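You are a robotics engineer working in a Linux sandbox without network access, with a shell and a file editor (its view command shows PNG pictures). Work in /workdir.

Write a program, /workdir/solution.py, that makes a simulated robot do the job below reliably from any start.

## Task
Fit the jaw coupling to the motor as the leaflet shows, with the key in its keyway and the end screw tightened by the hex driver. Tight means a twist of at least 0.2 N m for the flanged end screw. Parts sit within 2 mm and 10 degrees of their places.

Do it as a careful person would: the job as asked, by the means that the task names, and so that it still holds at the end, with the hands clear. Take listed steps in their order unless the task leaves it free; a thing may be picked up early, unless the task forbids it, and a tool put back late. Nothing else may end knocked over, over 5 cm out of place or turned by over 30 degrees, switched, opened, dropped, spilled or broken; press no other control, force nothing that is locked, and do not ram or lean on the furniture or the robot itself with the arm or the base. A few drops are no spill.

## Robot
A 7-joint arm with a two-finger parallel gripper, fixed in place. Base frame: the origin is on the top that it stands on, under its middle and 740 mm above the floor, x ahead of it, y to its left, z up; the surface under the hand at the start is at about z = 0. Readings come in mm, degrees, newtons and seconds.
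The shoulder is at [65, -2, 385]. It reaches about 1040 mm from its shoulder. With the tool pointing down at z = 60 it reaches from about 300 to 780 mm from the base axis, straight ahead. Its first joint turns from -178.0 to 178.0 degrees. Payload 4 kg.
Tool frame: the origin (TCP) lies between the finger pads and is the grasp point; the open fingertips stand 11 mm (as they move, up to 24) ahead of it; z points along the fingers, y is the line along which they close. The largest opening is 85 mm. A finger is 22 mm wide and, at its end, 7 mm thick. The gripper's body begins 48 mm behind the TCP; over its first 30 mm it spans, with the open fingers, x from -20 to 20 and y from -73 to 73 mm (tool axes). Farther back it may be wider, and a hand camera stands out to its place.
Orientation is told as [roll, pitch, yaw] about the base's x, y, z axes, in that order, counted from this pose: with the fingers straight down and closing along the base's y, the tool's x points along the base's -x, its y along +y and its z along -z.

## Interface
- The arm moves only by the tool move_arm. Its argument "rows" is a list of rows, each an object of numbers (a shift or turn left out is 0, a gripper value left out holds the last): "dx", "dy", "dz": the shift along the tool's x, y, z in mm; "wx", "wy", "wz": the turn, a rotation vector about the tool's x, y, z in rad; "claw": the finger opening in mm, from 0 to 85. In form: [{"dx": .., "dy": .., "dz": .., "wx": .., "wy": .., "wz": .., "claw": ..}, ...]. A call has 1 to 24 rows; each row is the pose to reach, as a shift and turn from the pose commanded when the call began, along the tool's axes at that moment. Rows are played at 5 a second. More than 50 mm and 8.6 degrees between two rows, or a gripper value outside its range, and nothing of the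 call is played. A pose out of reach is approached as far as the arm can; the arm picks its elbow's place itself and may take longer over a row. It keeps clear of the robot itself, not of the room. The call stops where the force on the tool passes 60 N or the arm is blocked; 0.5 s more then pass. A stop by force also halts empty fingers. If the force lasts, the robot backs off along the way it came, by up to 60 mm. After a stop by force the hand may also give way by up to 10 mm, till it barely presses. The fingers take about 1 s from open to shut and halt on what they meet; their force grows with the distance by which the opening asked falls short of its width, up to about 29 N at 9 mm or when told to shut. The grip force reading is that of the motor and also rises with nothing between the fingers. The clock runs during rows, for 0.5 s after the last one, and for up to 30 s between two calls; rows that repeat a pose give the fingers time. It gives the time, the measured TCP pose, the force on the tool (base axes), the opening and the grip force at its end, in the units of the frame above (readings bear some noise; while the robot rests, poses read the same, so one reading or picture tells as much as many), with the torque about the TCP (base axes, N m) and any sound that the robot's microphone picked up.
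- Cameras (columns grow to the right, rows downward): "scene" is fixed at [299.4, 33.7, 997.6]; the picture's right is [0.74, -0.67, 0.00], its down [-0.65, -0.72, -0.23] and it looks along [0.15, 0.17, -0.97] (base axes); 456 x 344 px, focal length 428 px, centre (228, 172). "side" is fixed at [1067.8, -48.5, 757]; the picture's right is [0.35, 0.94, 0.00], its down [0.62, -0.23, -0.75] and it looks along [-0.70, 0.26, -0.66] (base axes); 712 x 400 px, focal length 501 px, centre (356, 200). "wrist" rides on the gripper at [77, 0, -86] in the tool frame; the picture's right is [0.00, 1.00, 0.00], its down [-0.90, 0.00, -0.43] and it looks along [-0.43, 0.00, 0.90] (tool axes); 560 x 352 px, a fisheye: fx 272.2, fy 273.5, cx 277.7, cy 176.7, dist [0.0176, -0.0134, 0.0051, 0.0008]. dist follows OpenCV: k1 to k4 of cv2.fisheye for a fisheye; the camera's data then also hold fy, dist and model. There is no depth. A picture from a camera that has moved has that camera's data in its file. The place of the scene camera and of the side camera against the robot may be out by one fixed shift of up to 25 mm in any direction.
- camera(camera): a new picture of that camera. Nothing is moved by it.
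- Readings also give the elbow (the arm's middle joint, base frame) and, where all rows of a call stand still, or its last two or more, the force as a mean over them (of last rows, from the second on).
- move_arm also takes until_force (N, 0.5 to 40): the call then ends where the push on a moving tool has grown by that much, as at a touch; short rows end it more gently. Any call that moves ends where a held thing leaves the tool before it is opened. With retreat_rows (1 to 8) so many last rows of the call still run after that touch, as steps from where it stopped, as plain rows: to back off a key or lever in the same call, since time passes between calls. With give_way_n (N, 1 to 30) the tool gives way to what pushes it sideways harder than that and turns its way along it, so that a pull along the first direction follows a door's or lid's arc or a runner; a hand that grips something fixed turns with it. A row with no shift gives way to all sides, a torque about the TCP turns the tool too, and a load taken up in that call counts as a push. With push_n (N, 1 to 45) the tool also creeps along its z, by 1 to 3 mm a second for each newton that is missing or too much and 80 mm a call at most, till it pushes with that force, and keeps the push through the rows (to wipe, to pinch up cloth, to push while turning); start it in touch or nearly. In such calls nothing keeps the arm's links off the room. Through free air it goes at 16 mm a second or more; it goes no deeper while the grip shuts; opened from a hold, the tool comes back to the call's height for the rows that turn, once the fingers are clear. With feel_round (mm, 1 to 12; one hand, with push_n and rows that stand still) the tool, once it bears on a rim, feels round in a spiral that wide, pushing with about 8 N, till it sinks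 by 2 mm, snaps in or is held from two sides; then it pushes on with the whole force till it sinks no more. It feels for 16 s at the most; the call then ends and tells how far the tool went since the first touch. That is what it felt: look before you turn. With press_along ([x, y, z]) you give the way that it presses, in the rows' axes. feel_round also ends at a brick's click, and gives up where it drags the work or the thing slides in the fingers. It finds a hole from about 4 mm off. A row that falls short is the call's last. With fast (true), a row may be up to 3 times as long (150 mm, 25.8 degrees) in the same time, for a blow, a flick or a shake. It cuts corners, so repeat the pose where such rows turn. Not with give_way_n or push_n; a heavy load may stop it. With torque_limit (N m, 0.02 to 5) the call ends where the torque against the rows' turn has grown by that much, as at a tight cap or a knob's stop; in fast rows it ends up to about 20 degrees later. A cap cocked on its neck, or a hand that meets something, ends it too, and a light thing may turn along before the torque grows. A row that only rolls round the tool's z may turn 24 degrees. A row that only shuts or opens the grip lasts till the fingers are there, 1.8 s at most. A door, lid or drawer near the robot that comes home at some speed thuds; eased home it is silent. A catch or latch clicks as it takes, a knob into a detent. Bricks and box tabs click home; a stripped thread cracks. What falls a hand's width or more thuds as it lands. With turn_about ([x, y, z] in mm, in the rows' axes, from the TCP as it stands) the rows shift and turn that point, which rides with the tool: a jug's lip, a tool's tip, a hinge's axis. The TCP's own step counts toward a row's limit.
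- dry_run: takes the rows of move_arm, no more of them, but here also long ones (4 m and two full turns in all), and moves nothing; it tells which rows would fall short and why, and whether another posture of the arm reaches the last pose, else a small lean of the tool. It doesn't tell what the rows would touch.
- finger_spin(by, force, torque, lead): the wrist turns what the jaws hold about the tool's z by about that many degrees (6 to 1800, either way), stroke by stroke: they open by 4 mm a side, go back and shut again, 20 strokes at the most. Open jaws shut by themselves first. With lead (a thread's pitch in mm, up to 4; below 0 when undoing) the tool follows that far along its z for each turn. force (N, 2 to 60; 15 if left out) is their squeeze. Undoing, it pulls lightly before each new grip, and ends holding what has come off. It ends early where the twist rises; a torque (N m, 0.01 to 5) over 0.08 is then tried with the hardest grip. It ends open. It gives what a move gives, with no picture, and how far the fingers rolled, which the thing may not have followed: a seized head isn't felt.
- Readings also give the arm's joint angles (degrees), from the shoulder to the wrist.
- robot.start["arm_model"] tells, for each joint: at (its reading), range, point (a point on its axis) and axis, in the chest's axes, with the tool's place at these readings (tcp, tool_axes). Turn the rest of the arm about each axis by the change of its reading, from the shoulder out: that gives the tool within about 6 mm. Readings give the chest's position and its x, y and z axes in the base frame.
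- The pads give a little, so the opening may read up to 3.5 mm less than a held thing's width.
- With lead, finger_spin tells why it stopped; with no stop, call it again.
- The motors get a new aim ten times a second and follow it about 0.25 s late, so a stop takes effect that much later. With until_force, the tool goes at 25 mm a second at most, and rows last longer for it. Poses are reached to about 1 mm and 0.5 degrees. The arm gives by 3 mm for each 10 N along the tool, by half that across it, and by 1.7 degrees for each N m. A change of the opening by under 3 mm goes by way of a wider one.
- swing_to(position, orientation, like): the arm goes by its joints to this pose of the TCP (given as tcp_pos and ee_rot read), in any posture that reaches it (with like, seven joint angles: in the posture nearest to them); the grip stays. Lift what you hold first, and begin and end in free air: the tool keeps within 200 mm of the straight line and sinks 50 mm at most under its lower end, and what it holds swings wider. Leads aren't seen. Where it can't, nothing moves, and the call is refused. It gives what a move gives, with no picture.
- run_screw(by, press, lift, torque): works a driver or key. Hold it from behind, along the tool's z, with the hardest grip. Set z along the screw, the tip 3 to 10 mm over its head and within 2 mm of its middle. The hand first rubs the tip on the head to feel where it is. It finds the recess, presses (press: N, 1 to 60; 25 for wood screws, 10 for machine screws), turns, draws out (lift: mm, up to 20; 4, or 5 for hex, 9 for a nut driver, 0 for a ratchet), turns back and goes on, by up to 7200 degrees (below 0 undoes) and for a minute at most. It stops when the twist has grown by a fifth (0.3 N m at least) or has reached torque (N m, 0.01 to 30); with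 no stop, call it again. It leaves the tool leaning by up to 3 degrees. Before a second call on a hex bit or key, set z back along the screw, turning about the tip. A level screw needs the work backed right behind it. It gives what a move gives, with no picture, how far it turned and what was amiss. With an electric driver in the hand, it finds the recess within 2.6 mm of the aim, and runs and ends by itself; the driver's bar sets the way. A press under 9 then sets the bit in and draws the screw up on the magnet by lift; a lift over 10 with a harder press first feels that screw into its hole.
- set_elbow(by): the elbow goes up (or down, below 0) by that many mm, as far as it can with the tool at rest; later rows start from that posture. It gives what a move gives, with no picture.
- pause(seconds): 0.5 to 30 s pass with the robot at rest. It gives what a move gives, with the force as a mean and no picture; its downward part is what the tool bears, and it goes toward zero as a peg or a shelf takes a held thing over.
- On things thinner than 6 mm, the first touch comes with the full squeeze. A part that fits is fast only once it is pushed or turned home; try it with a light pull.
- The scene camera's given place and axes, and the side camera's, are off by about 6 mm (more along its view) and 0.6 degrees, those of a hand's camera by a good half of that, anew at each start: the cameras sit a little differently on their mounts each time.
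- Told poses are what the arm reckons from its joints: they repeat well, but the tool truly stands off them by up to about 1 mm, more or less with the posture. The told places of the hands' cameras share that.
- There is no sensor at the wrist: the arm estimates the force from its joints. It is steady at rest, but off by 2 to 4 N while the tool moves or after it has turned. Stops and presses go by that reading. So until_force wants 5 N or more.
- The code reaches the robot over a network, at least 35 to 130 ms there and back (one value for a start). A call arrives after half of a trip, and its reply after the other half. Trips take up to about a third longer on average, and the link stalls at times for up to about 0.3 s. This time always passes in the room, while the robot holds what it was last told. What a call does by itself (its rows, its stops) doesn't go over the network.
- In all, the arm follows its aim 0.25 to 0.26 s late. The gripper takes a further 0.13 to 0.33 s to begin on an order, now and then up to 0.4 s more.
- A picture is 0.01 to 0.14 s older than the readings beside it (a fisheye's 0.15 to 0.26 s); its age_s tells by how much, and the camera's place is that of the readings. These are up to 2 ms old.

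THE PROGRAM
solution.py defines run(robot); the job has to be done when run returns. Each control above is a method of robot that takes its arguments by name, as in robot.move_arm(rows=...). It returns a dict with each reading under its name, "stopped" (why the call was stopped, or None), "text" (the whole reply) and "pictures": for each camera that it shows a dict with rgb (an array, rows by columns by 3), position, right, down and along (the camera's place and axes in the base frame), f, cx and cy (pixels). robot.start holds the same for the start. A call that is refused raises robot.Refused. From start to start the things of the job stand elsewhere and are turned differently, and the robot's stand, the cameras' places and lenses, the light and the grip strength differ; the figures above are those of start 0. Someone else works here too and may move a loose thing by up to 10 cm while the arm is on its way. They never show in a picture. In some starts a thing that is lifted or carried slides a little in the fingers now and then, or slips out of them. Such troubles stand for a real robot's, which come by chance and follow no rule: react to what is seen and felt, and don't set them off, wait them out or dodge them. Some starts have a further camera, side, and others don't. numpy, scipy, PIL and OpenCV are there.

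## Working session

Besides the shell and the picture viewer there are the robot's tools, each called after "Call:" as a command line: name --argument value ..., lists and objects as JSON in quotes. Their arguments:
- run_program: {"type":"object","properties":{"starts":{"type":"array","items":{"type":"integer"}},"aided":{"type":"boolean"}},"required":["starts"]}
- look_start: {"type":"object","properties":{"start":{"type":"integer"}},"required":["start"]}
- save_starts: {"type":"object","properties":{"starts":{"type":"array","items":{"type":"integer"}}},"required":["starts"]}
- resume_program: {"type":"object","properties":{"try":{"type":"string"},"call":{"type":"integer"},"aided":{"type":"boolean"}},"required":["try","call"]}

Start 0 reads:
t: 0.0
tcp_pos: [229.9, 391.4, 357.3]
ee_rot: [0.0, 0.0, 0.0]
ft_force: [0.0, 0.0, 0.0]
ft_torque: [0.0, 0.0, 0.0]
width: 85.2
grip_force: 0.1
joint angles: [62.3, 18.9, -5.5, 92.9, 1.9, 68.3, 111.7]
elbow: [127.9, 118.0, 783.1]
chest position: [-0.2, -0.1, 384.7]
chest axes: [[1.0, -0.0004, 0.0], [0.0004, 1.0, 0.0], [0.0, 0.0, 1.0]]
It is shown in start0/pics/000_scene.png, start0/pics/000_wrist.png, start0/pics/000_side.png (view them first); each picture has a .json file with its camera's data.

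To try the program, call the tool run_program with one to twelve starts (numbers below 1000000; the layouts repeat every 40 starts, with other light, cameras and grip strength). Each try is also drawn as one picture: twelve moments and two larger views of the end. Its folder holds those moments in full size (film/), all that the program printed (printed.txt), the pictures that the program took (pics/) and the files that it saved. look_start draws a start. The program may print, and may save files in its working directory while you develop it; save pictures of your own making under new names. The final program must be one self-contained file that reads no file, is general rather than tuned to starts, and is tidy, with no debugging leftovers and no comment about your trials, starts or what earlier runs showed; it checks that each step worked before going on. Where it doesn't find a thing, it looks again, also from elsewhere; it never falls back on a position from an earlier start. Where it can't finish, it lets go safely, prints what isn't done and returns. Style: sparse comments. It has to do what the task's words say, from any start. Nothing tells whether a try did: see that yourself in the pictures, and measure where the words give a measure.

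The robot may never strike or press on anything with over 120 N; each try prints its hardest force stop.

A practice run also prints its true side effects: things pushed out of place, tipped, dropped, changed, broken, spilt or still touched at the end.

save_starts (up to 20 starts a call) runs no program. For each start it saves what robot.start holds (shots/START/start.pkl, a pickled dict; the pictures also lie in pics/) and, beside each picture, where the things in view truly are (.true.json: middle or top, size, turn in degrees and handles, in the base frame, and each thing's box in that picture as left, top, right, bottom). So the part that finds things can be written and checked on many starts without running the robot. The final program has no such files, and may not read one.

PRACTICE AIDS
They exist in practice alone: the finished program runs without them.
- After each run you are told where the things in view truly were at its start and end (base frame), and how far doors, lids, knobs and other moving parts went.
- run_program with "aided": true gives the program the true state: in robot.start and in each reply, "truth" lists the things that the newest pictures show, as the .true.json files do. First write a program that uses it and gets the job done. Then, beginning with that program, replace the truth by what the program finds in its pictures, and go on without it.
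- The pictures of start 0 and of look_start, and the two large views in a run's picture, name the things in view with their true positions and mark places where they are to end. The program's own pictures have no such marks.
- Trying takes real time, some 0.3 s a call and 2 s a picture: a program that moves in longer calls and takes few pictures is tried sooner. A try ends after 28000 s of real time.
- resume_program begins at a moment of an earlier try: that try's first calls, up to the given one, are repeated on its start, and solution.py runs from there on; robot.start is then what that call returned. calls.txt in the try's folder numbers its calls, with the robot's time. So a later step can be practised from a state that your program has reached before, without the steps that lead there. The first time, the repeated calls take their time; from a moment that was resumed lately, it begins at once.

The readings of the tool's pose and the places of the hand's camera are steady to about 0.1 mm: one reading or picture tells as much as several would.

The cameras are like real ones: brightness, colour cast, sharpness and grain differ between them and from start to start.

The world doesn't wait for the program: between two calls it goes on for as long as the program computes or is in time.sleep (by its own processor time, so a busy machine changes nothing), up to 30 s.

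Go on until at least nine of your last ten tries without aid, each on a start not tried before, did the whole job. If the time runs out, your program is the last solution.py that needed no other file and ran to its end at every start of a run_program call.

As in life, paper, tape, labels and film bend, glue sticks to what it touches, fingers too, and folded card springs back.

```bash
cd /workdir; ls -laR . | head -50; for f in start0/pics/*.json; do echo $f; cat $f; echo; done; nproc; free -g; python3 -c "import cv2, numpy, scipy; print(cv2.__version__, numpy.__version__, scipy.__version__)"; python3 --version
```

```text
.:
total 16
drwxr-xr-x  4 agent agent 4096 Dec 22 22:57 .
drwxr-xr-x 22 root  root  4096 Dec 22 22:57 ..
drwxr-xr-x  2 agent agent 4096 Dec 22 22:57 pics
drwxr-xr-x  3 agent agent 4096 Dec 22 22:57 start0

./pics:
total 8
drwxr-xr-x 2 agent agent 4096 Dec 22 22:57 .
drwxr-xr-x 4 agent agent 4096 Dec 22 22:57 ..

./start0:
total 12
drwxr-xr-x 3 agent agent 4096 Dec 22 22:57 .
drwxr-xr-x 4 agent agent 4096 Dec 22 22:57 ..
drwxr-xr-x 2 agent agent 4096 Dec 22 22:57 pics

./start0/pics:
total 992
drwxr-xr-x 2 agent agent   4096 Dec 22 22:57 .
drwxr-xr-x 3 agent agent   4096 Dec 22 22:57 ..
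-rw-r--r-- 1 agent agent    192 Jan  1  1970 000_scene.json
-rw-r--r-- 1 agent agent 243227 Jan  1  1970 000_scene.png
-rw-r--r-- 1 agent agent    193 Jan  1  1970 000_side.json
-rw-r--r-- 1 agent agent 428694 Jan  1  1970 000_side.png
-rw-r--r-- 1 agent agent    268 Jan  1  1970 000_wrist.json
-rw-r--r-- 1 agent agent 317238 Jan  1  1970 000_wrist.png
start0/pics/000_scene.json
{"position": [299.4, 33.7, 997.6], "right": [0.7412, -0.6713, 0.0], "down": [-0.6533, -0.7213, -0.23], "along": [0.1544, 0.1705, -0.9732], "f": 428.1, "cx": 228.0, "cy": 172.0, "age_s": 0.045}
start0/pics/000_side.json
{"position": [1067.8, -48.5, 757.0], "right": [0.3477, 0.9376, 0.0], "down": [0.6188, -0.2295, -0.7513], "along": [-0.7044, 0.2612, -0.66], "f": 501.2, "cx": 356.0, "cy": 200.0, "age_s": 0.031}
start0/pics/000_wrist.json
{"position": [152.6, 391.8, 443.4], "right": [-0.0003, 1.0, 0.0012], "down": [0.9023, -0.0003, 0.4311], "along": [0.4311, 0.0012, -0.9023], "f": 272.2, "cx": 277.7, "cy": 176.7, "fy": 273.5, "dist": [0.0176, -0.0134, 0.0051, 0.0008], "model": "fisheye", "age_s": 0.24}
2
               total        used        free      shared  buff/cache   available
Mem:               3           0           3           0           0           3
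Swap:              0           0           0
4.12.0 2.3.5 1.16.1
Python 3.13.15
```

View /workdir/start0/pics/000_scene.png

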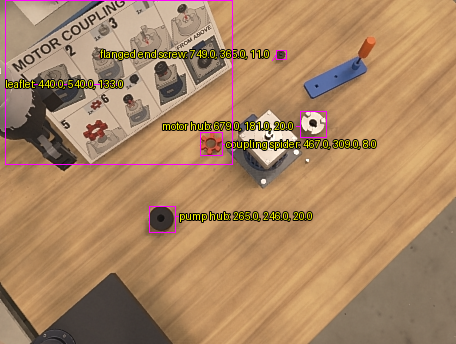

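View /workdir/start0/pics/000_wrist.png

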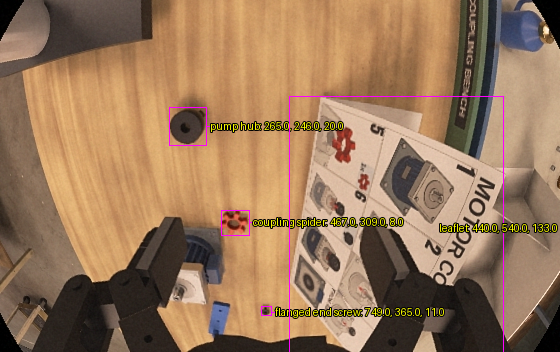

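View /workdir/start0/pics/000_side.png

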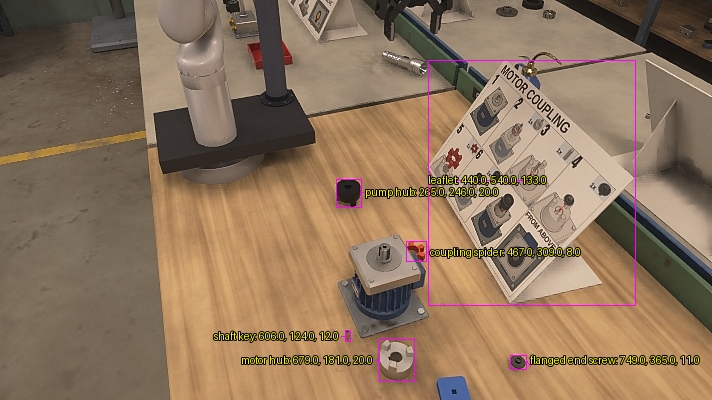

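Call:
save_starts --starts '[0,1,2,3,4,5,6,7,8,9,10,11,12,13,14,15,16,17,18,19]'

```text
shots/0: start.pkl, pics/000_scene.true.json, pics/000_wrist.true.json, pics/000_side.true.json
shots/1: start.pkl, pics/000_scene.true.json, pics/000_wrist.true.json, pics/000_side.true.json
shots/2: start.pkl, pics/000_scene.true.json, pics/000_wrist.true.json, pics/000_side.true.json
shots/3: start.pkl, pics/000_scene.true.json, pics/000_wrist.true.json, pics/000_side.true.json
shots/4: start.pkl, pics/000_scene.true.json, pics/000_wrist.true.json, pics/000_side.true.json
shots/5: start.pkl, pics/000_scene.true.json, pics/000_wrist.true.json, pics/000_side.true.json
shots/6: start.pkl, pics/000_scene.true.json, pics/000_wrist.true.json, pics/000_side.true.json
shots/7: start.pkl, pics/000_scene.true.json, pics/000_wrist.true.json, pics/000_side.true.json
shots/8: start.pkl, pics/000_scene.true.json, pics/000_wrist.true.json, pics/000_side.true.json
shots/9: start.pkl, pics/000_scene.true.json, pics/000_wrist.true.json, pics/000_side.true.json
shots/10: start.pkl, pics/000_scene.true.json, pics/000_wrist.true.json, pics/000_side.true.json
shots/11: start.pkl, pics/000_scene.true.json, pics/000_wrist.true.json, pics/000_side.true.json
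shots/12: start.pkl, pics/000_scene.true.json, pics/000_wrist.true.json, pics/000_side.true.json
shots/13: start.pkl, pics/000_scene.true.json, pics/000_wrist.true.json, pics/000_side.true.json
shots/14: start.pkl, pics/000_scene.true.json, pics/000_wrist.true.json, pics/000_side.true.json
shots/15: start.pkl, pics/000_scene.true.json, pics/000_wrist.true.json, pics/000_side.true.json
shots/16: start.pkl, pics/000_scene.true.json, pics/000_wrist.true.json, pics/000_side.true.json
shots/17: start.pkl, pics/000_scene.true.json, pics/000_wrist.true.json, pics/000_side.true.json
shots/18: start.pkl, pics/000_scene.true.json, pics/000_wrist.true.json, pics/000_side.true.json
shots/19: start.pkl, pics/000_scene.true.json, pics/000_wrist.true.json, pics/000_side.true.json
```

Call:
look_start --start 1

```text
t: 0.0
tcp_pos: [415.7, 286.1, 411.8]
ee_rot: [0.0, -0.1, 0.0]
ft_force: [0.0, 0.0, 0.0]
ft_torque: [0.0, 0.0, 0.0]
width: 85.0
grip_force: 0.0
joint angles: [32.2, 20.9, -9.6, 79.8, 3.5, 79.5, 138.2]
elbow: [188.9, 75.2, 777.9]
chest position: [-0.1, -0.0, 384.9]
chest axes: [[1.0, -0.0002, 0.0], [0.0002, 1.0, 0.0], [0.0, 0.0, 1.0]]
pictures: runs/002_start1/pics/000_scene.png, runs/002_start1/pics/000_wrist.png, runs/002_start1/pics/000_side.png
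```

Call:
save_starts --starts '[20,21,22,23,24,25,26,27,28,29,30,31,32,33,34,35,36,37,38,39]'

```text
shots/20: start.pkl, pics/000_scene.true.json, pics/000_wrist.true.json, pics/000_side.true.json
shots/21: start.pkl, pics/000_scene.true.json, pics/000_wrist.true.json, pics/000_side.true.json
shots/22: start.pkl, pics/000_scene.true.json, pics/000_wrist.true.json, pics/000_side.true.json
shots/23: start.pkl, pics/000_scene.true.json, pics/000_wrist.true.json, pics/000_side.true.json
shots/24: start.pkl, pics/000_scene.true.json, pics/000_wrist.true.json, pics/000_side.true.json
shots/25: start.pkl, pics/000_scene.true.json, pics/000_wrist.true.json, pics/000_side.true.json
shots/26: start.pkl, pics/000_scene.true.json, pics/000_wrist.true.json, pics/000_side.true.json
shots/27: start.pkl, pics/000_scene.true.json, pics/000_wrist.true.json, pics/000_side.true.json
shots/28: start.pkl, pics/000_scene.true.json, pics/000_wrist.true.json, pics/000_side.true.json
shots/29: start.pkl, pics/000_scene.true.json, pics/000_wrist.true.json, pics/000_side.true.json
shots/30: start.pkl, pics/000_scene.true.json, pics/000_wrist.true.json, pics/000_side.true.json
shots/31: start.pkl, pics/000_scene.true.json, pics/000_wrist.true.json, pics/000_side.true.json
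shots/32: start.pkl, pics/000_scene.true.json, pics/000_wrist.true.json, pics/000_side.true.json
shots/33: start.pkl, pics/000_scene.true.json, pics/000_wrist.true.json, pics/000_side.true.json
shots/34: start.pkl, pics/000_scene.true.json, pics/000_wrist.true.json, pics/000_side.true.json
shots/35: start.pkl, pics/000_scene.true.json, pics/000_wrist.true.json, pics/000_side.true.json
shots/36: start.pkl, pics/000_scene.true.json, pics/000_wrist.true.json, pics/000_side.true.json
shots/37: start.pkl, pics/000_scene.true.json, pics/000_wrist.true.json, pics/000_side.true.json
shots/38: start.pkl, pics/000_scene.true.json, pics/000_wrist.true.json, pics/000_side.true.json
shots/39: start.pkl, pics/000_scene.true.json, pics/000_wrist.true.json, pics/000_side.true.json
```

```bash
cd /workdir; ls shots/0 shots/0/pics; for f in shots/0/pics/*.true.json; do echo $f; cat $f; echo; done; python3 -c "
import pickle
d=pickle.load(open('shots/0/start.pkl','rb'))
for k,v in d.items():
    if k=='pictures':
        for c,p in v.items(): print(c,{a:(b if a!='rgb' else b.shape) for a,b in p.items()})
    else: print(k,v)
"
```

```text
shots/0:
pics
start.pkl

shots/0/pics:
000_scene.json
000_scene.png
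000_scene.true.json
000_side.json
000_side.png
000_side.true.json
000_wrist.json
000_wrist.png
000_wrist.true.json
shots/0/pics/000_scene.true.json
{"time_s": 0.0, "things": [{"name": "motor hub", "centre": [679.0, 181.0, 20.0], "size": [55.0, 55.0, 39.0], "yaw": -7.0, "tilt": 0, "foot_top_z": [0.0, 39.0], "box": [300, 111, 326, 137]}, {"name": "shaft key", "centre": [606.0, 124.0, 12.0], "size": [6.0, 6.0, 24.0], "yaw": -127.0, "tilt": 0, "foot_top_z": [0.0, 24.0]}, {"name": "coupling spider", "centre": [467.0, 309.0, 8.0], "size": [53.0, 51.0, 15.0], "yaw": -19.0, "tilt": 0, "foot_top_z": [0.0, 15.0], "box": [200, 132, 222, 155]}, {"name": "pump hub", "centre": [265.0, 246.0, 20.0], "size": [55.0, 55.0, 39.0], "yaw": -143.0, "tilt": 0, "foot_top_z": [0.0, 39.0], "box": [149, 206, 175, 232]}, {"name": "flanged end screw", "centre": [749.0, 365.0, 11.0], "size": [24.0, 24.0, 22.0], "yaw": -80.0, "tilt": 0, "foot_top_z": [0.0, 23.0], "box": [276, 50, 286, 59]}, {"name": "leaflet", "centre": [440.0, 540.0, 133.0], "size": [420.0, 193.0, 265.0], "yaw": -5.0, "tilt": 0, "foot_top_z": [0.0, 265.0], "box": [5, 0, 232, 164]}]}
shots/0/pics/000_side.true.json
{"time_s": 0.0, "things": [{"name": "motor hub", "centre": [679.0, 181.0, 20.0], "size": [55.0, 55.0, 39.0], "yaw": -7.0, "tilt": 0, "foot_top_z": [0.0, 39.0], "box": [379, 339, 414, 381]}, {"name": "shaft key", "centre": [606.0, 124.0, 12.0], "size": [6.0, 6.0, 24.0], "yaw": -127.0, "tilt": 0, "foot_top_z": [0.0, 24.0], "box": [345, 330, 350, 341]}, {"name": "coupling spider", "centre": [467.0, 309.0, 8.0], "size": [53.0, 51.0, 15.0], "yaw": -19.0, "tilt": 0, "foot_top_z": [0.0, 15.0], "box": [406, 241, 426, 261]}, {"name": "pump hub", "centre": [265.0, 246.0, 20.0], "size": [55.0, 55.0, 39.0], "yaw": -143.0, "tilt": 0, "foot_top_z":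 [0.0, 39.0], "box": [336, 179, 361, 207]}, {"name": "flanged end screw", "centre": [749.0, 365.0, 11.0], "size": [24.0, 24.0, 22.0], "yaw": -80.0, "tilt": 0, "foot_top_z": [0.0, 23.0], "box": [510, 355, 526, 369]}, {"name": "leaflet", "centre": [440.0, 540.0, 133.0], "size": [420.0, 193.0, 265.0], "yaw": -5.0, "tilt": 0, "foot_top_z": [0.0, 265.0], "box": [428, 60, 635, 305]}]}
shots/0/pics/000_wrist.true.json
{"time_s": 0.0, "things": [{"name": "motor hub", "centre": [679.0, 181.0, 20.0], "size": [55.0, 55.0, 39.0], "yaw": -7.0, "tilt": 0, "foot_top_z": [0.0, 39.0]}, {"name": "shaft key", "centre": [606.0, 124.0, 12.0], "size": [6.0, 6.0, 24.0], "yaw": -127.0, "tilt": 0, "foot_top_z": [0.0, 24.0]}, {"name": "coupling spider", "centre": [467.0, 309.0, 8.0], "size": [53.0, 51.0, 15.0], "yaw": -19.0, "tilt": 0, "foot_top_z": [0.0, 15.0], "box": [221, 210, 249, 235]}, {"name": "pump hub", "centre": [265.0, 246.0, 20.0], "size": [55.0, 55.0, 39.0], "yaw": -143.0, "tilt": 0, "foot_top_z": [0.0, 39.0], "box": [169, 107, 206, 145]}, {"name": "flanged end screw", "centre": [749.0, 365.0, 11.0], "size": [24.0, 24.0, 22.0], "yaw": -80.0, "tilt": 0, "foot_top_z": [0.0, 23.0], "box": [261, 306, 271, 315]}, {"name": "leaflet", "centre": [440.0, 540.0, 133.0], "size": [420.0, 193.0, 265.0], "yaw": -5.0, "tilt": 0, "foot_top_z": [0.0, 265.0], "box": [289, 96, 503, 360]}]}
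stopped None
text t: 0.0
tcp_pos: [229.9, 391.4, 357.3]
ee_rot: [0.0, 0.0, 0.0]
ft_force: [0.0, 0.0, 0.0]
ft_torque: [0.0, 0.0, 0.0]
width: 85.2
grip_force: 0.1
joint angles: [62.3, 18.9, -5.5, 92.9, 1.9, 68.3, 111.7]
elbow: [127.9, 118.0, 783.1]
chest position: [-0.2, -0.1, 384.7]
chest axes: [[1.0, -0.0004, 0.0], [0.0004, 1.0, 0.0], [0.0, 0.0, 1.0]]
t 0.0
tcp_pos [229.9, 391.4, 357.3]
ee_rot [0.0, 0.0, 0.0]
ft_force [0.0, 0.0, 0.0]
ft_torque [0.0, 0.0, 0.0]
width 85.2
grip_force 0.1
joint angles [62.3, 18.9, -5.5, 92.9, 1.9, 68.3, 111.7]
elbow [127.9, 118.0, 783.1]
chest position [-0.2, -0.1, 384.7]
chest axes [[1.0, -0.0004, 0.0], [0.0004, 1.0, 0.0], [0.0, 0.0, 1.0]]
scene {'position': array([299.4,  33.7, 997.6]), 'right': array([ 0.7412, -0.6713,  0.    ]), 'down': array([-0.6533, -0.7213, -0.23  ]), 'along': array([ 0.1544,  0.1705, -0.9732]), 'f': 428.1, 'cx': 228.0, 'cy': 172.0, 'age_s': 0.045, 'rgb': (344, 456, 3)}
wrist {'position': array([152.6, 391.8, 443.4]), 'right': array([-3.0e-04,  1.0e+00,  1.2e-03]), 'down': array([ 9.023e-01, -3.000e-04,  4.311e-01]), 'along': array([ 0.4311,  0.0012, -0.9023]), 'f': 272.2, 'cx': 277.7, 'cy': 176.7, 'fy': 273.5, 'dist': array([ 0.0176, -0.0134,  0.0051,  0.0008]), 'model': 'fisheye', 'age_s': 0.24, 'rgb': (352, 560, 3)}
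side {'position': array([1067.8,  -48.5,  757. ]), 'right': array([0.3477, 0.9376, 0.    ]), 'down': array([ 0.6188, -0.2295, -0.7513]), 'along': array([-0.7044,  0.2612, -0.66  ]), 'f': 501.2, 'cx': 356.0, 'cy': 200.0, 'age_s': 0.031, 'rgb': (400, 712, 3)}
arm_model {'at': [62.34, 18.91, -5.51, 92.91, 1.91, 68.28, 111.72], 'range': [[-175.0, 175.0], [-126.0, 126.0], [-175.0, 175.0], [2.0, 145.0], [-175.0, 175.0], [-117.0, 117.0], [-175.0, 175.0]], 'point': [[60.0, 0.0, -128.3], [64.8, -2.5, 0.0], [102.1, 54.9, 199.1], [127.8, 117.8, 398.3], [193.6, 300.1, 321.3], [229.9, 391.5, 282.1], [229.7, 391.6, 114.6]], 'axis': [[0.0, 0.0, 1.0], [-0.8857, 0.4642, 0.0], [-0.1505, -0.2871, -0.946], [-0.9238, 0.3816, 0.0311], [-0.344, -0.8629, 0.3703], [-0.9289, 0.3704, 0.0002], [0.0003, 0.0002, 1.0]], 'slides': [False, False, False, False, False, False, False], 'tcp': [229.7, 391.5, -27.4], 'tool_axes': [[-1.0, 0.0003, 0.0003], [0.0003, 1.0, -0.0002], [-0.0003, -0.0002, -1.0]]}
```

```bash
cd /workdir; mkdir -p dev; cat > dev/summ.py <<'E'
import pickle, json, glob
for s in range(40):
    d=pickle.load(open(f'shots/{s}/start.pkl','rb'))
    T={}
    for f in glob.glob(f'shots/{s}/pics/*.true.json'):
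        for t in json.load(open(f))['things']: T[t['name']]=t
    print(s,d['tcp_pos'],list(d['pictures']), d['pictures']['scene']['position'],d['pictures']['scene']['rgb'].shape, d['pictures']['wrist']['rgb'].shape, d['pictures']['wrist']['f'],d['pictures']['wrist'].get('model'))
    for n,t in T.items(): print('    ',n,t['centre'],t['size'],t['yaw'],t['tilt'],{k:v for k,v in t.items() if k not in('name','centre','size','yaw','tilt','box','foot_top_z')})
E
python3 dev/summ.py
```

```text
0 [229.9, 391.4, 357.3] ['scene', 'wrist', 'side'] [299.4  33.7 997.6] (344, 456, 3) (352, 560, 3) 272.2 fisheye
     motor hub [679.0, 181.0, 20.0] [55.0, 55.0, 39.0] -7.0 0 {}
     shaft key [606.0, 124.0, 12.0] [6.0, 6.0, 24.0] -127.0 0 {}
     coupling spider [467.0, 309.0, 8.0] [53.0, 51.0, 15.0] -19.0 0 {}
     pump hub [265.0, 246.0, 20.0] [55.0, 55.0, 39.0] -143.0 0 {}
     flanged end screw [749.0, 365.0, 11.0] [24.0, 24.0, 22.0] -80.0 0 {}
     leaflet [440.0, 540.0, 133.0] [420.0, 193.0, 265.0] -5.0 0 {}
1 [415.7, 286.1, 411.8] ['scene', 'wrist', 'side'] [650.   90.2 969. ] (344, 456, 3) (352, 560, 3) 272.2 fisheye
     motor hub [490.0, 357.0, 20.0] [55.0, 55.0, 39.0] -122.0 0 {}
     coupling spider [557.0, 72.0, 8.0] [53.0, 51.0, 15.0] 120.0 0 {}
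     pump hub [641.0, 296.0, 20.0] [55.0, 55.0, 39.0] 10.0 0 {}
     flanged end screw [350.0, 51.0, 11.0] [24.0, 24.0, 22.0] 10.0 0 {}
     hex driver [193.0, 109.0, 71.0] [24.0, 24.0, 134.0] -160.0 0 {}
2 [423.1, -79.4, 384.9] ['scene', 'wrist', 'side'] [ 925.2   90.5 1301.4] (344, 456, 3) (352, 560, 3) 272.2 fisheye
     motor hub [510.0, -391.0, 20.0] [55.0, 55.0, 39.0] 130.0 0 {}
     shaft key [399.0, -193.0, 12.0] [6.0, 6.0, 24.0] -113.0 0 {}
     coupling spider [574.0, -76.0, 8.0] [53.0, 51.0, 15.0] -115.0 0 {}
     pump hub [768.0, -339.0, 20.0] [55.0, 55.0, 39.0] 172.0 0 {}
     flanged end screw [328.0, -303.0, 11.0] [24.0, 24.0, 22.0] 122.0 0 {}
     hex driver [185.0, -197.0, 71.0] [24.0, 24.0, 134.0] 171.0 0 {}
     parts block [240.0, -205.0, 17.0] [160.0, 45.0, 34.0] 171.0 0 {}
3 [473.3, -266.8, 382.7] ['scene', 'wrist', 'side'] [ 475.3  455.5 1038.9] (344, 456, 3) (352, 560, 3) 272.2 fisheye
     motor hub [686.0, 221.0, 20.0] [55.0, 55.0, 39.0] -139.0 0 {}
     shaft key [541.0, 14.0, 12.0] [6.0, 6.0, 24.0] 15.0 0 {}
     coupling spider [382.0, 134.0, 8.0] [53.0, 51.0, 15.0] 83.0 0 {}
     pump hub [419.0, 279.0, 20.0] [55.0, 55.0, 39.0] 52.0 0 {}
     flanged end screw [449.0, 0.0, 11.0] [24.0, 24.0, 22.0] 71.0 0 {}
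     lid [495.0, -467.0, 153.0] [66.0, 66.0, 46.0] -120.0 0 {}
     penetrating oil can [495.0, -467.0, 81.0] [66.0, 66.0, 162.0] -120.0 0 {}
     hex driver [396.0, 0.0, 71.0] [24.0, 24.0, 134.0] -145.0 0 {}
4 [-24.2, 477.1, 385.6] ['scene', 'wrist', 'side'] [ 417.6  253.9 1019.6] (344, 456, 3) (352, 560, 3) 272.2 fisheye
     motor hub [331.0, 406.0, 20.0] [55.0, 55.0, 39.0] 173.0 0 {}
     coupling spider [117.0, 580.0, 8.0] [53.0, 51.0, 15.0] -113.0 0 {}
     pump hub [77.0, 432.0, 20.0] [55.0, 55.0, 39.0] -167.0 0 {}
     flanged end screw [408.0, 657.0, 11.0] [24.0, 24.0, 22.0] -72.0 0 {}
5 [527.3, 136.6, 400.8] ['scene', 'wrist', 'side'] [ 318.   328.9 1401.3] (344, 456, 3) (352, 560, 3) 272.2 fisheye
     motor hub [351.0, 155.0, 20.0] [55.0, 55.0, 39.0] 168.0 0 {}
     shaft key [604.0, -54.0, 12.0] [6.0, 6.0, 24.0] 110.0 0 {}
     coupling spider [731.0, 97.0, 8.0] [53.0, 51.0, 15.0] -142.0 0 {}
     pump hub [654.0, 249.0, 20.0] [55.0, 55.0, 39.0] 78.0 0 {}
     flanged end screw [473.0, -100.0, 11.0] [24.0, 24.0, 22.0] -153.0 0 {}
6 [256.4, 393.7, 317.2] ['scene', 'wrist', 'side'] [ 217.2  460.3 1305.3] (344, 456, 3) (352, 560, 3) 272.2 fisheye
     motor hub [650.0, 153.0, 20.0] [55.0, 55.0, 39.0] -20.0 0 {}
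     shaft key [369.0, 177.0, 12.0] [6.0, 6.0, 24.0] -119.0 0 {}
     coupling spider [394.0, 226.0, 8.0] [53.0, 51.0, 15.0] -140.0 0 {}
     pump hub [544.0, 406.0, 20.0] [55.0, 55.0, 39.0] 100.0 0 {}
     flanged end screw [462.0, 152.0, 11.0] [24.0, 24.0, 22.0] -168.0 0 {}
     hex driver [314.0, 37.0, 71.0] [24.0, 24.0, 134.0] -149.0 0 {}
7 [543.0, 12.8, 317.3] ['scene', 'wrist', 'side'] [226.3 289.8 993.8] (344, 456, 3) (352, 560, 3) 272.2 fisheye
     motor hub [374.0, 270.0, 20.0] [55.0, 55.0, 39.0] -102.0 0 {}
     shaft key [446.0, 192.0, 12.0] [6.0, 6.0, 24.0] 175.0 0 {}
     coupling spider [495.0, 417.0, 8.0] [53.0, 51.0, 15.0] 148.0 0 {}
     pump hub [700.0, 235.0, 20.0] [55.0, 55.0, 39.0] 147.0 0 {}
     flanged end screw [408.0, 36.0, 11.0] [24.0, 24.0, 22.0] -2.0 0 {}
     hex driver [453.0, -7.0, 71.0] [24.0, 24.0, 134.0] -143.0 0 {}
     parts block [497.0, 26.0, 17.0] [160.0, 45.0, 34.0] -143.0 0 {}
     leaflet [829.0, 63.0, 133.0] [420.0, 193.0, 265.0] -124.0 0 {}
     lid [495.0, -396.0, 153.0] [66.0, 66.0, 46.0] -120.0 0 {}
8 [489.4, -236.6, 344.3] ['scene', 'wrist', 'side'] [ 631.4 -115.7  952.9] (344, 456, 3) (352, 560, 3) 272.2 fisheye
     motor hub [338.0, 281.0, 20.0] [55.0, 55.0, 39.0] 106.0 0 {}
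     shaft key [590.0, -182.0, 3.0] [6.0, 6.0, 24.0] 12.0 90 {}
     coupling spider [378.0, 54.0, 8.0] [53.0, 51.0, 15.0] 167.0 0 {}
     pump hub [547.0, 28.0, 20.0] [55.0, 55.0, 39.0] 0.0 0 {}
     flanged end screw [513.0, -275.0, 11.0] [24.0, 24.0, 22.0] 167.0 0 {}
     hex driver [696.0, -173.0, 71.0] [24.0, 24.0, 134.0] -15.0 0 {}
     parts block [643.0, -158.0, 17.0] [160.0, 45.0, 34.0] -15.0 0 {}
9 [485.4, 244.0, 331.2] ['scene', 'wrist', 'side'] [ 396.6  156.2 1026.9] (344, 456, 3) (352, 560, 3) 272.2 fisheye
     motor hub [500.0, -89.0, 20.0] [55.0, 55.0, 39.0] 45.0 0 {}
     shaft key [502.0, -302.0, 12.0] [6.0, 6.0, 24.0] -32.0 0 {}
     coupling spider [681.0, -196.0, 8.0] [53.0, 51.0, 15.0] 46.0 0 {}
     pump hub [847.0, -132.0, 20.0] [55.0, 55.0, 39.0] -77.0 0 {}
     flanged end screw [394.0, -147.0, 11.0] [24.0, 24.0, 22.0] -159.0 0 {}
10 [441.7, 337.0, 324.0] ['scene', 'wrist', 'side'] [ 562.5   44.9 1072.7] (344, 456, 3) (352, 560, 3) 272.2 fisheye
     motor hub [446.0, 307.0, 20.0] [55.0, 55.0, 39.0] 145.0 0 {}
     coupling spider [673.0, 312.0, 8.0] [53.0, 51.0, 15.0] -7.0 0 {}
     pump hub [373.0, 207.0, 20.0] [55.0, 55.0, 39.0] -165.0 0 {}
     flanged end screw [349.0, 10.0, 11.0] [24.0, 24.0, 22.0] -85.0 0 {}
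     hex driver [215.0, 38.0, 71.0] [24.0, 24.0, 134.0] -160.0 0 {}
11 [542.9, 14.4, 367.3] ['scene', 'wrist', 'side'] [ 652.    47.1 1043.5] (344, 456, 3) (352, 560, 3) 272.2 fisheye
     motor hub [560.0, 62.0, 20.0] [55.0, 55.0, 39.0] 168.0 0 {}
     shaft key [705.0, 303.0, 12.0] [6.0, 6.0, 24.0] -158.0 0 {}
     coupling spider [329.0, 355.0, 8.0] [53.0, 51.0, 15.0] 146.0 0 {}
     pump hub [510.0, 362.0, 20.0] [55.0, 55.0, 39.0] -29.0 0 {}
     flanged end screw [766.0, 144.0, 11.0] [24.0, 24.0, 22.0] 92.0 0 {}
12 [373.7, 219.1, 306.1] ['scene', 'wrist', 'side'] [ 293.2  620.9 1317.1] (344, 456, 3) (352, 560, 3) 272.2 fisheye
     motor hub [377.0, 265.0, 20.0] [55.0, 55.0, 39.0] 72.0 0 {}
     coupling spider [695.0, 282.0, 8.0] [53.0, 51.0, 15.0] 141.0 0 {}
     pump hub [569.0, 485.0, 20.0] [55.0, 55.0, 39.0] 137.0 0 {}
     flanged end screw [347.0, 91.0, 11.0] [24.0, 24.0, 22.0] 145.0 0 {}
     hex driver [500.0, 9.0, 71.0] [24.0, 24.0, 134.0] -124.0 0 {}
     parts block [531.0, 55.0, 17.0] [160.0, 45.0, 34.0] -124.0 0 {}
13 [532.7, -194.7, 332.5] ['scene', 'wrist', 'side'] [ 357.5  435.7 1029.3] (344, 456, 3) (352, 560, 3) 272.2 fisheye
     motor hub [577.0, 293.0, 20.0] [55.0, 55.0, 39.0] 118.0 0 {}
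     shaft key [555.0, -21.0, 12.0] [6.0, 6.0, 24.0] 76.0 0 {}
     coupling spider [723.0, 330.0, 8.0] [53.0, 51.0, 15.0] 175.0 0 {}
     pump hub [693.0, 183.0, 20.0] [55.0, 55.0, 39.0] -61.0 0 {}
     flanged end screw [412.0, 18.0, 11.0] [24.0, 24.0, 22.0] -144.0 0 {}
     leaflet [647.0, -181.0, 133.0] [420.0, 193.0, 265.0] -124.0 0 {}
     lid [460.0, -502.0, 153.0] [66.0, 66.0, 46.0] -120.0 0 {}
     penetrating oil can [460.0, -502.0, 81.0] [66.0, 66.0, 162.0] -120.0 0 {}
     hex driver [262.0, 45.0, 71.0] [24.0, 24.0, 134.0] -140.0 0 {}
14 [511.7, 182.7, 350.8] ['scene', 'wrist', 'side'] [ 639.4  429.4 1328.7] (344, 456, 3) (352, 560, 3) 272.2 fisheye
     motor hub [559.0, 79.0, 20.0] [55.0, 55.0, 39.0] -16.0 0 {}
     shaft key [498.0, -5.0, 12.0] [6.0, 6.0, 24.0] 58.0 0 {}
     coupling spider [693.0, 271.0, 8.0] [53.0, 51.0, 15.0] 79.0 0 {}
     pump hub [637.0, 396.0, 20.0] [55.0, 55.0, 39.0] -43.0 0 {}
     flanged end screw [301.0, 77.0, 11.0] [24.0, 24.0, 22.0] -157.0 0 {}
     hex driver [293.0, 149.0, 71.0] [24.0, 24.0, 134.0] -131.0 0 {}
     parts block [330.0, 190.0, 17.0] [160.0, 45.0, 34.0] -131.0 0 {}
     leaflet [759.0, -40.0, 133.0] [420.0, 193.0, 265.0] -140.0 0 {}
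15 [359.3, 367.7, 358.4] ['scene', 'wrist', 'side'] [488.  394.7 965.4] (344, 456, 3) (352, 560, 3) 272.2 fisheye
     motor hub [824.0, 3.0, 20.0] [55.0, 55.0, 39.0] 73.0 0 {}
     shaft key [526.0, 169.0, 12.0] [6.0, 6.0, 24.0] 20.0 0 {}
     coupling spider [585.0, -114.0, 8.0] [53.0, 51.0, 15.0] -158.0 0 {}
     pump hub [582.0, 158.0, 20.0] [55.0, 55.0, 39.0] -177.0 0 {}
     flanged end screw [330.0, 151.0, 11.0] [24.0, 24.0, 22.0] -149.0 0 {}
16 [505.4, 335.1, 303.0] ['scene', 'wrist', 'side'] [671.6 441.2 974.8] (344, 456, 3) (352, 560, 3) 272.2 fisheye
     motor hub [620.0, 374.0, 20.0] [55.0, 55.0, 39.0] -23.0 0 {}
     shaft key [442.0, 130.0, 12.0] [6.0, 6.0, 24.0] 58.0 0 {}
     coupling spider [667.0, 279.0, 8.0] [53.0, 51.0, 15.0] -76.0 0 {}
     pump hub [781.0, 250.0, 20.0] [55.0, 55.0, 39.0] 146.0 0 {}
     flanged end screw [583.0, -14.0, 11.0] [24.0, 24.0, 22.0] -151.0 0 {}
     hex driver [377.0, 179.0, 71.0] [24.0, 24.0, 134.0] -135.0 0 {}
     parts block [416.0, 218.0, 17.0] [160.0, 45.0, 34.0] -135.0 0 {}
17 [417.2, 343.5, 319.6] ['scene', 'wrist', 'side'] [  10.2  356.1 1040.5] (344, 456, 3) (352, 560, 3) 272.2 fisheye
     motor hub [13.0, 331.0, 20.0] [55.0, 55.0, 39.0] -96.0 0 {}
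     coupling spider [172.0, 523.0, 8.0] [53.0, 51.0, 15.0] 97.0 0 {}
     pump hub [342.0, 376.0, 20.0] [55.0, 55.0, 39.0] 161.0 0 {}
     flanged end screw [72.0, 265.0, 11.0] [24.0, 24.0, 22.0] 85.0 0 {}
     leaflet [549.0, 316.0, 133.0] [420.0, 193.0, 265.0] -95.0 0 {}
     hex driver [217.0, 93.0, 71.0] [24.0, 24.0, 134.0] -103.0 0 {}
     parts block [230.0, 147.0, 17.0] [160.0, 45.0, 34.0] -103.0 0 {}
18 [446.7, -110.3, 403.2] ['scene', 'wrist', 'side'] [749.4 -14.6 972.5] (344, 456, 3) (352, 560, 3) 272.2 fisheye
     motor hub [367.0, 240.0, 20.0] [55.0, 55.0, 39.0] -62.0 0 {}
     coupling spider [413.0, 13.0, 8.0] [53.0, 51.0, 15.0] 127.0 0 {}
     pump hub [501.0, 399.0, 20.0] [55.0, 55.0, 39.0] -87.0 0 {}
     flanged end screw [687.0, 417.0, 11.0] [24.0, 24.0, 22.0] -117.0 0 {}
19 [547.1, 78.6, 310.8] ['scene', 'wrist', 'side'] [ 703.6  289.3 1357.3] (344, 456, 3) (352, 560, 3) 272.2 fisheye
     motor hub [414.0, 41.0, 20.0] [55.0, 55.0, 39.0] -70.0 0 {}
     shaft key [684.0, 84.0, 12.0] [6.0, 6.0, 24.0] 134.0 0 {}
     coupling spider [421.0, 136.0, 8.0] [53.0, 51.0, 15.0] 173.0 0 {}
     pump hub [346.0, 174.0, 20.0] [55.0, 55.0, 39.0] 173.0 0 {}
     flanged end screw [794.0, 160.0, 11.0] [24.0, 24.0, 22.0] -48.0 0 {}
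     leaflet [673.0, 353.0, 133.0] [420.0, 193.0, 265.0] 19.0 0 {}
     hex driver [863.0, 37.0, 71.0] [24.0, 24.0, 134.0] -14.0 0 {}
     parts block [809.0, 50.0, 17.0] [160.0, 45.0, 34.0] -14.0 0 {}
20 [453.4, 82.4, 378.1] ['scene', 'wrist', 'side'] [  62.   146.  1054.9] (344, 456, 3) (352, 560, 3) 272.2 fisheye
     motor hub [86.0, 452.0, 20.0] [55.0, 55.0, 39.0] -109.0 0 {}
     shaft key [371.0, 355.0, 12.0] [6.0, 6.0, 24.0] 9.0 0 {}
     coupling spider [421.0, 323.0, 8.0] [53.0, 51.0, 15.0] 99.0 0 {}
     pump hub [334.0, 730.0, 20.0] [55.0, 55.0, 39.0] -6.0 0 {}
     flanged end screw [338.0, 172.0, 11.0] [24.0, 24.0, 22.0] 64.0 0 {}
     lid [680.0, -80.0, 153.0] [66.0, 66.0, 46.0] -75.0 0 {}
     hex driver [151.0, 111.0, 71.0] [24.0, 24.0, 134.0] -108.0 0 {}
     leaflet [601.0, 333.0, 133.0] [420.0, 193.0, 265.0] -89.0 0 {}
     penetrating oil can [680.0, -80.0, 81.0] [66.0, 66.0, 162.0] -75.0 0 {}
21 [427.8, 168.7, 378.8] ['scene', 'wrist', 'side'] [ 353.4  458.6 1322.3] (344, 456, 3) (352, 560, 3) 272.2 fisheye
     motor hub [685.0, 332.0, 20.0] [55.0, 55.0, 39.0] -123.0 0 {}
     shaft key [413.0, 210.0, 12.0] [6.0, 6.0, 24.0] -73.0 0 {}
     coupling spider [756.0, 254.0, 8.0] [53.0, 51.0, 15.0] -110.0 0 {}
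     pump hub [658.0, 99.0, 20.0] [55.0, 55.0, 39.0] -11.0 0 {}
     flanged end screw [371.0, 137.0, 11.0] [24.0, 24.0, 22.0] 35.0 0 {}
     hex driver [433.0, 1.0, 71.0] [24.0, 24.0, 134.0] -107.0 0 {}
     parts block [450.0, 54.0, 17.0] [160.0, 45.0, 34.0] -107.0 0 {}
22 [334.3, -374.4, 409.0] ['scene', 'wrist', 'side'] [ 805.4  271.5 1303.2] (344, 456, 3) (352, 560, 3) 272.2 fisheye
     motor hub [610.0, -338.0, 20.0] [55.0, 55.0, 39.0] 95.0 0 {}
     coupling spider [594.0, -56.0, 8.0] [53.0, 51.0, 15.0] 78.0 0 {}
     pump hub [843.0, -180.0, 20.0] [55.0, 55.0, 39.0] 78.0 0 {}
     flanged end screw [293.0, -301.0, 11.0] [24.0, 24.0, 22.0] -168.0 0 {}
     hex driver [303.0, -234.0, 71.0] [24.0, 24.0, 134.0] -156.0 0 {}
     leaflet [537.0, -526.0, 133.0] [420.0, 193.0, 265.0] -174.0 0 {}
     parts block [353.0, -212.0, 17.0] [160.0, 45.0, 34.0] -156.0 0 {}
     lid [70.0, -630.0, 153.0] [66.0, 66.0, 46.0] -165.0 0 {}
23 [458.2, -39.2, 407.2] ['scene', 'wrist', 'side'] [ 486.8  361.3 1001.4] (344, 456, 3) (352, 560, 3) 272.2 fisheye
     motor hub [838.0, 147.0, 20.0] [55.0, 55.0, 39.0] -115.0 0 {}
     shaft key [349.0, 179.0, 12.0] [6.0, 6.0, 24.0] 150.0 0 {}
     coupling spider [643.0, 102.0, 8.0] [53.0, 51.0, 15.0] -158.0 0 {}
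     pump hub [477.0, -12.0, 20.0] [55.0, 55.0, 39.0] -109.0 0 {}
     flanged end screw [301.0, 338.0, 11.0] [24.0, 24.0, 22.0] -119.0 0 {}
     hex driver [271.0, 61.0, 71.0] [24.0, 24.0, 134.0] -165.0 0 {}
     leaflet [561.0, -208.0, 133.0] [420.0, 193.0, 265.0] 179.0 0 {}
     parts block [324.0, 76.0, 17.0] [160.0, 45.0, 34.0] -165.0 0 {}
24 [351.2, 297.0, 353.9] ['scene', 'wrist', 'side'] [ 308.6  -12.6 1074.8] (344, 456, 3) (352, 560, 3) 272.2 fisheye
     motor hub [434.0, 277.0, 20.0] [55.0, 55.0, 39.0] 153.0 0 {}
     shaft key [317.0, 166.0, 12.0] [6.0, 6.0, 24.0] 1.0 0 {}
     coupling spider [662.0, 231.0, 8.0] [53.0, 51.0, 15.0] -55.0 0 {}
     pump hub [615.0, 37.0, 20.0] [55.0, 55.0, 39.0] -180.0 0 {}
     flanged end screw [504.0, -101.0, 11.0] [24.0, 24.0, 22.0] -3.0 0 {}
     hex driver [277.0, -64.0, 71.0] [24.0, 24.0, 134.0] -101.0 0 {}
25 [418.2, -191.2, 392.3] ['scene', 'wrist', 'side'] [ 488.8  404.3 1038.4] (344, 456, 3) (352, 560, 3) 272.2 fisheye
     motor hub [661.0, 347.0, 20.0] [55.0, 55.0, 39.0] 171.0 0 {}
     shaft key [537.0, 93.0, 12.0] [6.0, 6.0, 24.0] 94.0 0 {}
     coupling spider [502.0, 18.0, 8.0] [53.0, 51.0, 15.0] -132.0 0 {}
     pump hub [730.0, 243.0, 20.0] [55.0, 55.0, 39.0] 46.0 0 {}
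     flanged end screw [434.0, -33.0, 11.0] [24.0, 24.0, 22.0] -156.0 0 {}
     lid [530.0, -431.0, 153.0] [66.0, 66.0, 46.0] -120.0 0 {}
     hex driver [355.0, 73.0, 71.0] [24.0, 24.0, 134.0] -125.0 0 {}
     penetrating oil can [530.0, -431.0, 81.0] [66.0, 66.0, 162.0] -120.0 0 {}
26 [490.7, 102.9, 411.9] ['scene', 'wrist', 'side'] [692.3 157.8 999.8] (344, 456, 3) (352, 560, 3) 272.2 fisheye
     motor hub [620.0, -88.0, 20.0] [55.0, 55.0, 39.0] -103.0 0 {}
     shaft key [568.0, -87.0, 12.0] [6.0, 6.0, 24.0] 84.0 0 {}
     coupling spider [834.0, -150.0, 8.0] [53.0, 51.0, 15.0] -83.0 0 {}
     pump hub [712.0, -266.0, 20.0] [55.0, 55.0, 39.0] 26.0 0 {}
     flanged end screw [372.0, -138.0, 11.0] [24.0, 24.0, 22.0] -116.0 0 {}
27 [506.9, -52.1, 407.2] ['scene', 'wrist', 'side'] [ 666.   -94.3 1018.1] (344, 456, 3) (352, 560, 3) 272.2 fisheye
     motor hub [507.0, 26.0, 20.0] [55.0, 55.0, 39.0] 172.0 0 {}
     shaft key [561.0, 113.0, 12.0] [6.0, 6.0, 24.0] 46.0 0 {}
     coupling spider [377.0, 127.0, 8.0] [53.0, 51.0, 15.0] -84.0 0 {}
     pump hub [415.0, 342.0, 20.0] [55.0, 55.0, 39.0] -104.0 0 {}
     flanged end screw [810.0, 167.0, 11.0] [24.0, 24.0, 22.0] -144.0 0 {}
28 [497.7, -70.3, 335.4] ['scene', 'wrist', 'side'] [ 489.9  448.2 1033.2] (344, 456, 3) (352, 560, 3) 272.2 fisheye
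     motor hub [346.0, 269.0, 20.0] [55.0, 55.0, 39.0] -63.0 0 {}
     shaft key [478.0, 142.0, 12.0] [6.0, 6.0, 24.0] 47.0 0 {}
     coupling spider [658.0, 162.0, 8.0] [53.0, 51.0, 15.0] -39.0 0 {}
     pump hub [723.0, 416.0, 20.0] [55.0, 55.0, 39.0] 134.0 0 {}
     flanged end screw [370.0, 36.0, 11.0] [24.0, 24.0, 22.0] -16.0 0 {}
     hex driver [357.0, -19.0, 71.0] [24.0, 24.0, 134.0] -134.0 0 {}
     parts block [395.0, 21.0, 17.0] [160.0, 45.0, 34.0] -134.0 0 {}
     lid [495.0, -396.0, 153.0] [66.0, 66.0, 46.0] -120.0 0 {}
     leaflet [787.0, 9.0, 133.0] [420.0, 193.0, 265.0] -151.0 0 {}
     penetrating oil can [495.0, -396.0, 81.0] [66.0, 66.0, 162.0] -120.0 0 {}
29 [513.4, 194.1, 343.7] ['scene', 'wrist', 'side'] [800.4 459.  961.1] (344, 456, 3) (352, 560, 3) 272.2 fisheye
     motor hub [797.0, 224.0, 20.0] [55.0, 55.0, 39.0] 162.0 0 {}
     coupling spider [709.0, 220.0, 8.0] [53.0, 51.0, 15.0] 15.0 0 {}
     pump hub [529.0, 53.0, 20.0] [55.0, 55.0, 39.0] 65.0 0 {}
     flanged end screw [436.0, 220.0, 11.0] [24.0, 24.0, 22.0] -70.0 0 {}
     hex driver [252.0, 295.0, 71.0] [24.0, 24.0, 134.0] 154.0 0 {}
     parts block [301.0, 271.0, 17.0] [160.0, 45.0, 34.0] 154.0 0 {}
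     leaflet [539.0, -131.0, 133.0] [420.0, 193.0, 265.0] 175.0 0 {}
30 [422.0, 342.3, 325.5] ['scene', 'wrist', 'side'] [ 750.3 -226.6  999.3] (344, 456, 3) (352, 560, 3) 272.2 fisheye
     motor hub [390.0, -10.0, 20.0] [55.0, 55.0, 39.0] -73.0 0 {}
     shaft key [698.0, -137.0, 12.0] [6.0, 6.0, 24.0] -36.0 0 {}
     coupling spider [474.0, -190.0, 8.0] [53.0, 51.0, 15.0] 21.0 0 {}
     pump hub [380.0, 123.0, 20.0] [55.0, 55.0, 39.0] 77.0 0 {}
     flanged end screw [712.0, -26.0, 11.0] [24.0, 24.0, 22.0] -173.0 0 {}
     leaflet [609.0, 355.0, 133.0] [420.0, 193.0, 265.0] -13.0 0 {}
31 [528.2, 128.3, 393.8] ['scene', 'wrist', 'side'] [528.8 920.2 672.4] (344, 456, 3) (352, 560, 3) 272.2 fisheye
     motor hub [639.0, 448.0, 20.0] [55.0, 55.0, 39.0] 144.0 0 {}
     shaft key [388.0, 119.0, 12.0] [6.0, 6.0, 24.0] -4.0 0 {}
     coupling spider [640.0, 34.0, 8.0] [53.0, 51.0, 15.0] -41.0 0 {}
     pump hub [786.0, 198.0, 20.0] [55.0, 55.0, 39.0] -137.0 0 {}
     flanged end screw [464.0, -53.0, 11.0] [24.0, 24.0, 22.0] -44.0 0 {}
     hex driver [302.0, -33.0, 71.0] [24.0, 24.0, 134.0] -138.0 0 {}
     parts block [343.0, 4.0, 17.0] [160.0, 45.0, 34.0] -138.0 0 {}
32 [444.0, -118.4, 386.2] ['scene', 'wrist', 'side'] [257.5 183.2 975.9] (344, 456, 3) (352, 560, 3) 272.2 fisheye
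     motor hub [744.0, 267.0, 20.0] [55.0, 55.0, 39.0] -106.0 0 {}
     shaft key [410.0, -9.0, 12.0] [6.0, 6.0, 24.0] 40.0 0 {}
     coupling spider [704.0, 370.0, 8.0] [53.0, 51.0, 15.0] -144.0 0 {}
     pump hub [580.0, 34.0, 20.0] [55.0, 55.0, 39.0] 2.0 0 {}
     flanged end screw [441.0, 77.0, 11.0] [24.0, 24.0, 22.0] 104.0 0 {}
     hex driver [281.0, -22.0, 71.0] [24.0, 24.0, 134.0] -132.0 0 {}
     leaflet [676.0, -97.0, 133.0] [420.0, 193.0, 265.0] -132.0 0 {}
     lid [495.0, -467.0, 153.0] [66.0, 66.0, 46.0] -120.0 0 {}
     parts block [318.0, 19.0, 17.0] [160.0, 45.0, 34.0] -132.0 0 {}
33 [510.8, 128.6, 411.6] ['scene', 'wrist', 'side'] [481.8 522.3 946.6] (344, 456, 3) (352, 560, 3) 272.2 fisheye
     motor hub [655.0, 373.0, 20.0] [55.0, 55.0, 39.0] 103.0 0 {}
     coupling spider [641.0, 69.0, 8.0] [53.0, 51.0, 15.0] 173.0 0 {}
     pump hub [687.0, 288.0, 20.0] [55.0, 55.0, 39.0] -135.0 0 {}
     flanged end screw [476.0, 86.0, 11.0] [24.0, 24.0, 22.0] 7.0 0 {}
     hex driver [292.0, 2.0, 71.0] [24.0, 24.0, 134.0] -131.0 0 {}
34 [449.5, -220.5, 374.6] ['scene', 'wrist', 'side'] [ 275.2  409.7 1044.8] (344, 456, 3) (352, 560, 3) 272.2 fisheye
     motor hub [742.0, 449.0, 20.0] [55.0, 55.0, 39.0] 146.0 0 {}
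     coupling spider [691.0, 307.0, 8.0] [53.0, 51.0, 15.0] -137.0 0 {}
     pump hub [671.0, 110.0, 20.0] [55.0, 55.0, 39.0] 24.0 0 {}
     flanged end screw [435.0, 59.0, 11.0] [24.0, 24.0, 22.0] -20.0 0 {}
     hex driver [421.0, -59.0, 71.0] [24.0, 24.0, 134.0] -136.0 0 {}
     lid [495.0, -467.0, 153.0] [66.0, 66.0, 46.0] -120.0 0 {}
     leaflet [680.0, -105.0, 133.0] [420.0, 193.0, 265.0] -132.0 0 {}
     penetrating oil can [495.0, -467.0, 81.0] [66.0, 66.0, 162.0] -120.0 0 {}
     parts block [461.0, -21.0, 17.0] [160.0, 45.0, 34.0] -136.0 0 {}
35 [537.7, 76.4, 324.7] ['scene', 'wrist', 'side'] [ 217.8  641.7 1314.6] (344, 456, 3) (352, 560, 3) 272.2 fisheye
     motor hub [705.0, 122.0, 20.0] [55.0, 55.0, 39.0] 141.0 0 {}
     shaft key [451.0, 124.0, 12.0] [6.0, 6.0, 24.0] -15.0 0 {}
     coupling spider [799.0, 361.0, 8.0] [53.0, 51.0, 15.0] 163.0 0 {}
     pump hub [543.0, 426.0, 20.0] [55.0, 55.0, 39.0] 86.0 0 {}
     flanged end screw [333.0, 174.0, 11.0] [24.0, 24.0, 22.0] -47.0 0 {}
     hex driver [438.0, -37.0, 71.0] [24.0, 24.0, 134.0] -163.0 0 {}
     parts block [491.0, -21.0, 17.0] [160.0, 45.0, 34.0] -163.0 0 {}
     leaflet [878.0, 46.0, 133.0] [420.0, 193.0, 265.0] -136.0 0 {}
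36 [280.0, 365.2, 335.7] ['scene', 'wrist', 'side'] [ 499.5   69.9 1016.4] (344, 456, 3) (352, 560, 3) 272.2 fisheye
     motor hub [406.0, 395.0, 20.0] [55.0, 55.0, 39.0] -75.0 0 {}
     shaft key [575.0, 128.0, 12.0] [6.0, 6.0, 24.0] 152.0 0 {}
     coupling spider [565.0, 388.0, 8.0] [53.0, 51.0, 15.0] -160.0 0 {}
     pump hub [295.0, 360.0, 20.0] [55.0, 55.0, 39.0] -129.0 0 {}
     flanged end screw [708.0, 311.0, 11.0] [24.0, 24.0, 22.0] 130.0 0 {}
     leaflet [416.0, 567.0, 133.0] [420.0, 193.0, 265.0] 5.0 0 {}
37 [500.7, 90.2, 350.9] ['scene', 'wrist', 'side'] [ 260.3  410.4 1068.9] (344, 456, 3) (352, 560, 3) 272.2 fisheye
     motor hub [560.0, 511.0, 20.0] [55.0, 55.0, 39.0] 111.0 0 {}
     shaft key [564.0, 64.0, 12.0] [6.0, 6.0, 24.0] -24.0 0 {}
     coupling spider [412.0, 355.0, 8.0] [53.0, 51.0, 15.0] -105.0 0 {}
     pump hub [616.0, 122.0, 20.0] [55.0, 55.0, 39.0] 122.0 0 {}
     flanged end screw [515.0, 18.0, 11.0] [24.0, 24.0, 22.0] 87.0 0 {}
     hex driver [347.0, 91.0, 71.0] [24.0, 24.0, 134.0] -101.0 0 {}
     leaflet [642.0, -95.0, 133.0] [420.0, 193.0, 265.0] -130.0 0 {}
     parts block [358.0, 145.0, 17.0] [160.0, 45.0, 34.0] -101.0 0 {}
38 [364.8, 349.5, 392.8] ['scene', 'wrist', 'side'] [457.9 486.7 952.1] (344, 456, 3) (352, 560, 3) 272.2 fisheye
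     motor hub [412.0, 214.0, 20.0] [55.0, 55.0, 39.0] 88.0 0 {}
     shaft key [495.0, 157.0, 12.0] [6.0, 6.0, 24.0] 110.0 0 {}
     coupling spider [626.0, 331.0, 8.0] [53.0, 51.0, 15.0] -46.0 0 {}
     pump hub [545.0, 66.0, 20.0] [55.0, 55.0, 39.0] 17.0 0 {}
     flanged end screw [382.0, 84.0, 11.0] [24.0, 24.0, 22.0] -35.0 0 {}
39 [448.4, 257.0, 386.8] ['scene', 'wrist', 'side'] [ 604.9  244.2 1032.7] (344, 456, 3) (352, 560, 3) 272.2 fisheye
     motor hub [493.0, 372.0, 20.0] [55.0, 55.0, 39.0] 147.0 0 {}
     shaft key [516.0, 71.0, 3.0] [6.0, 6.0, 24.0] -44.0 90 {}
     coupling spider [757.0, 363.0, 8.0] [53.0, 51.0, 15.0] 171.0 0 {}
     pump hub [727.0, 234.0, 20.0] [55.0, 55.0, 39.0] -76.0 0 {}
     flanged end screw [411.0, 195.0, 11.0] [24.0, 24.0, 22.0] -159.0 0 {}
     hex driver [417.0, -51.0, 71.0] [24.0, 24.0, 134.0] -126.0 0 {}
```

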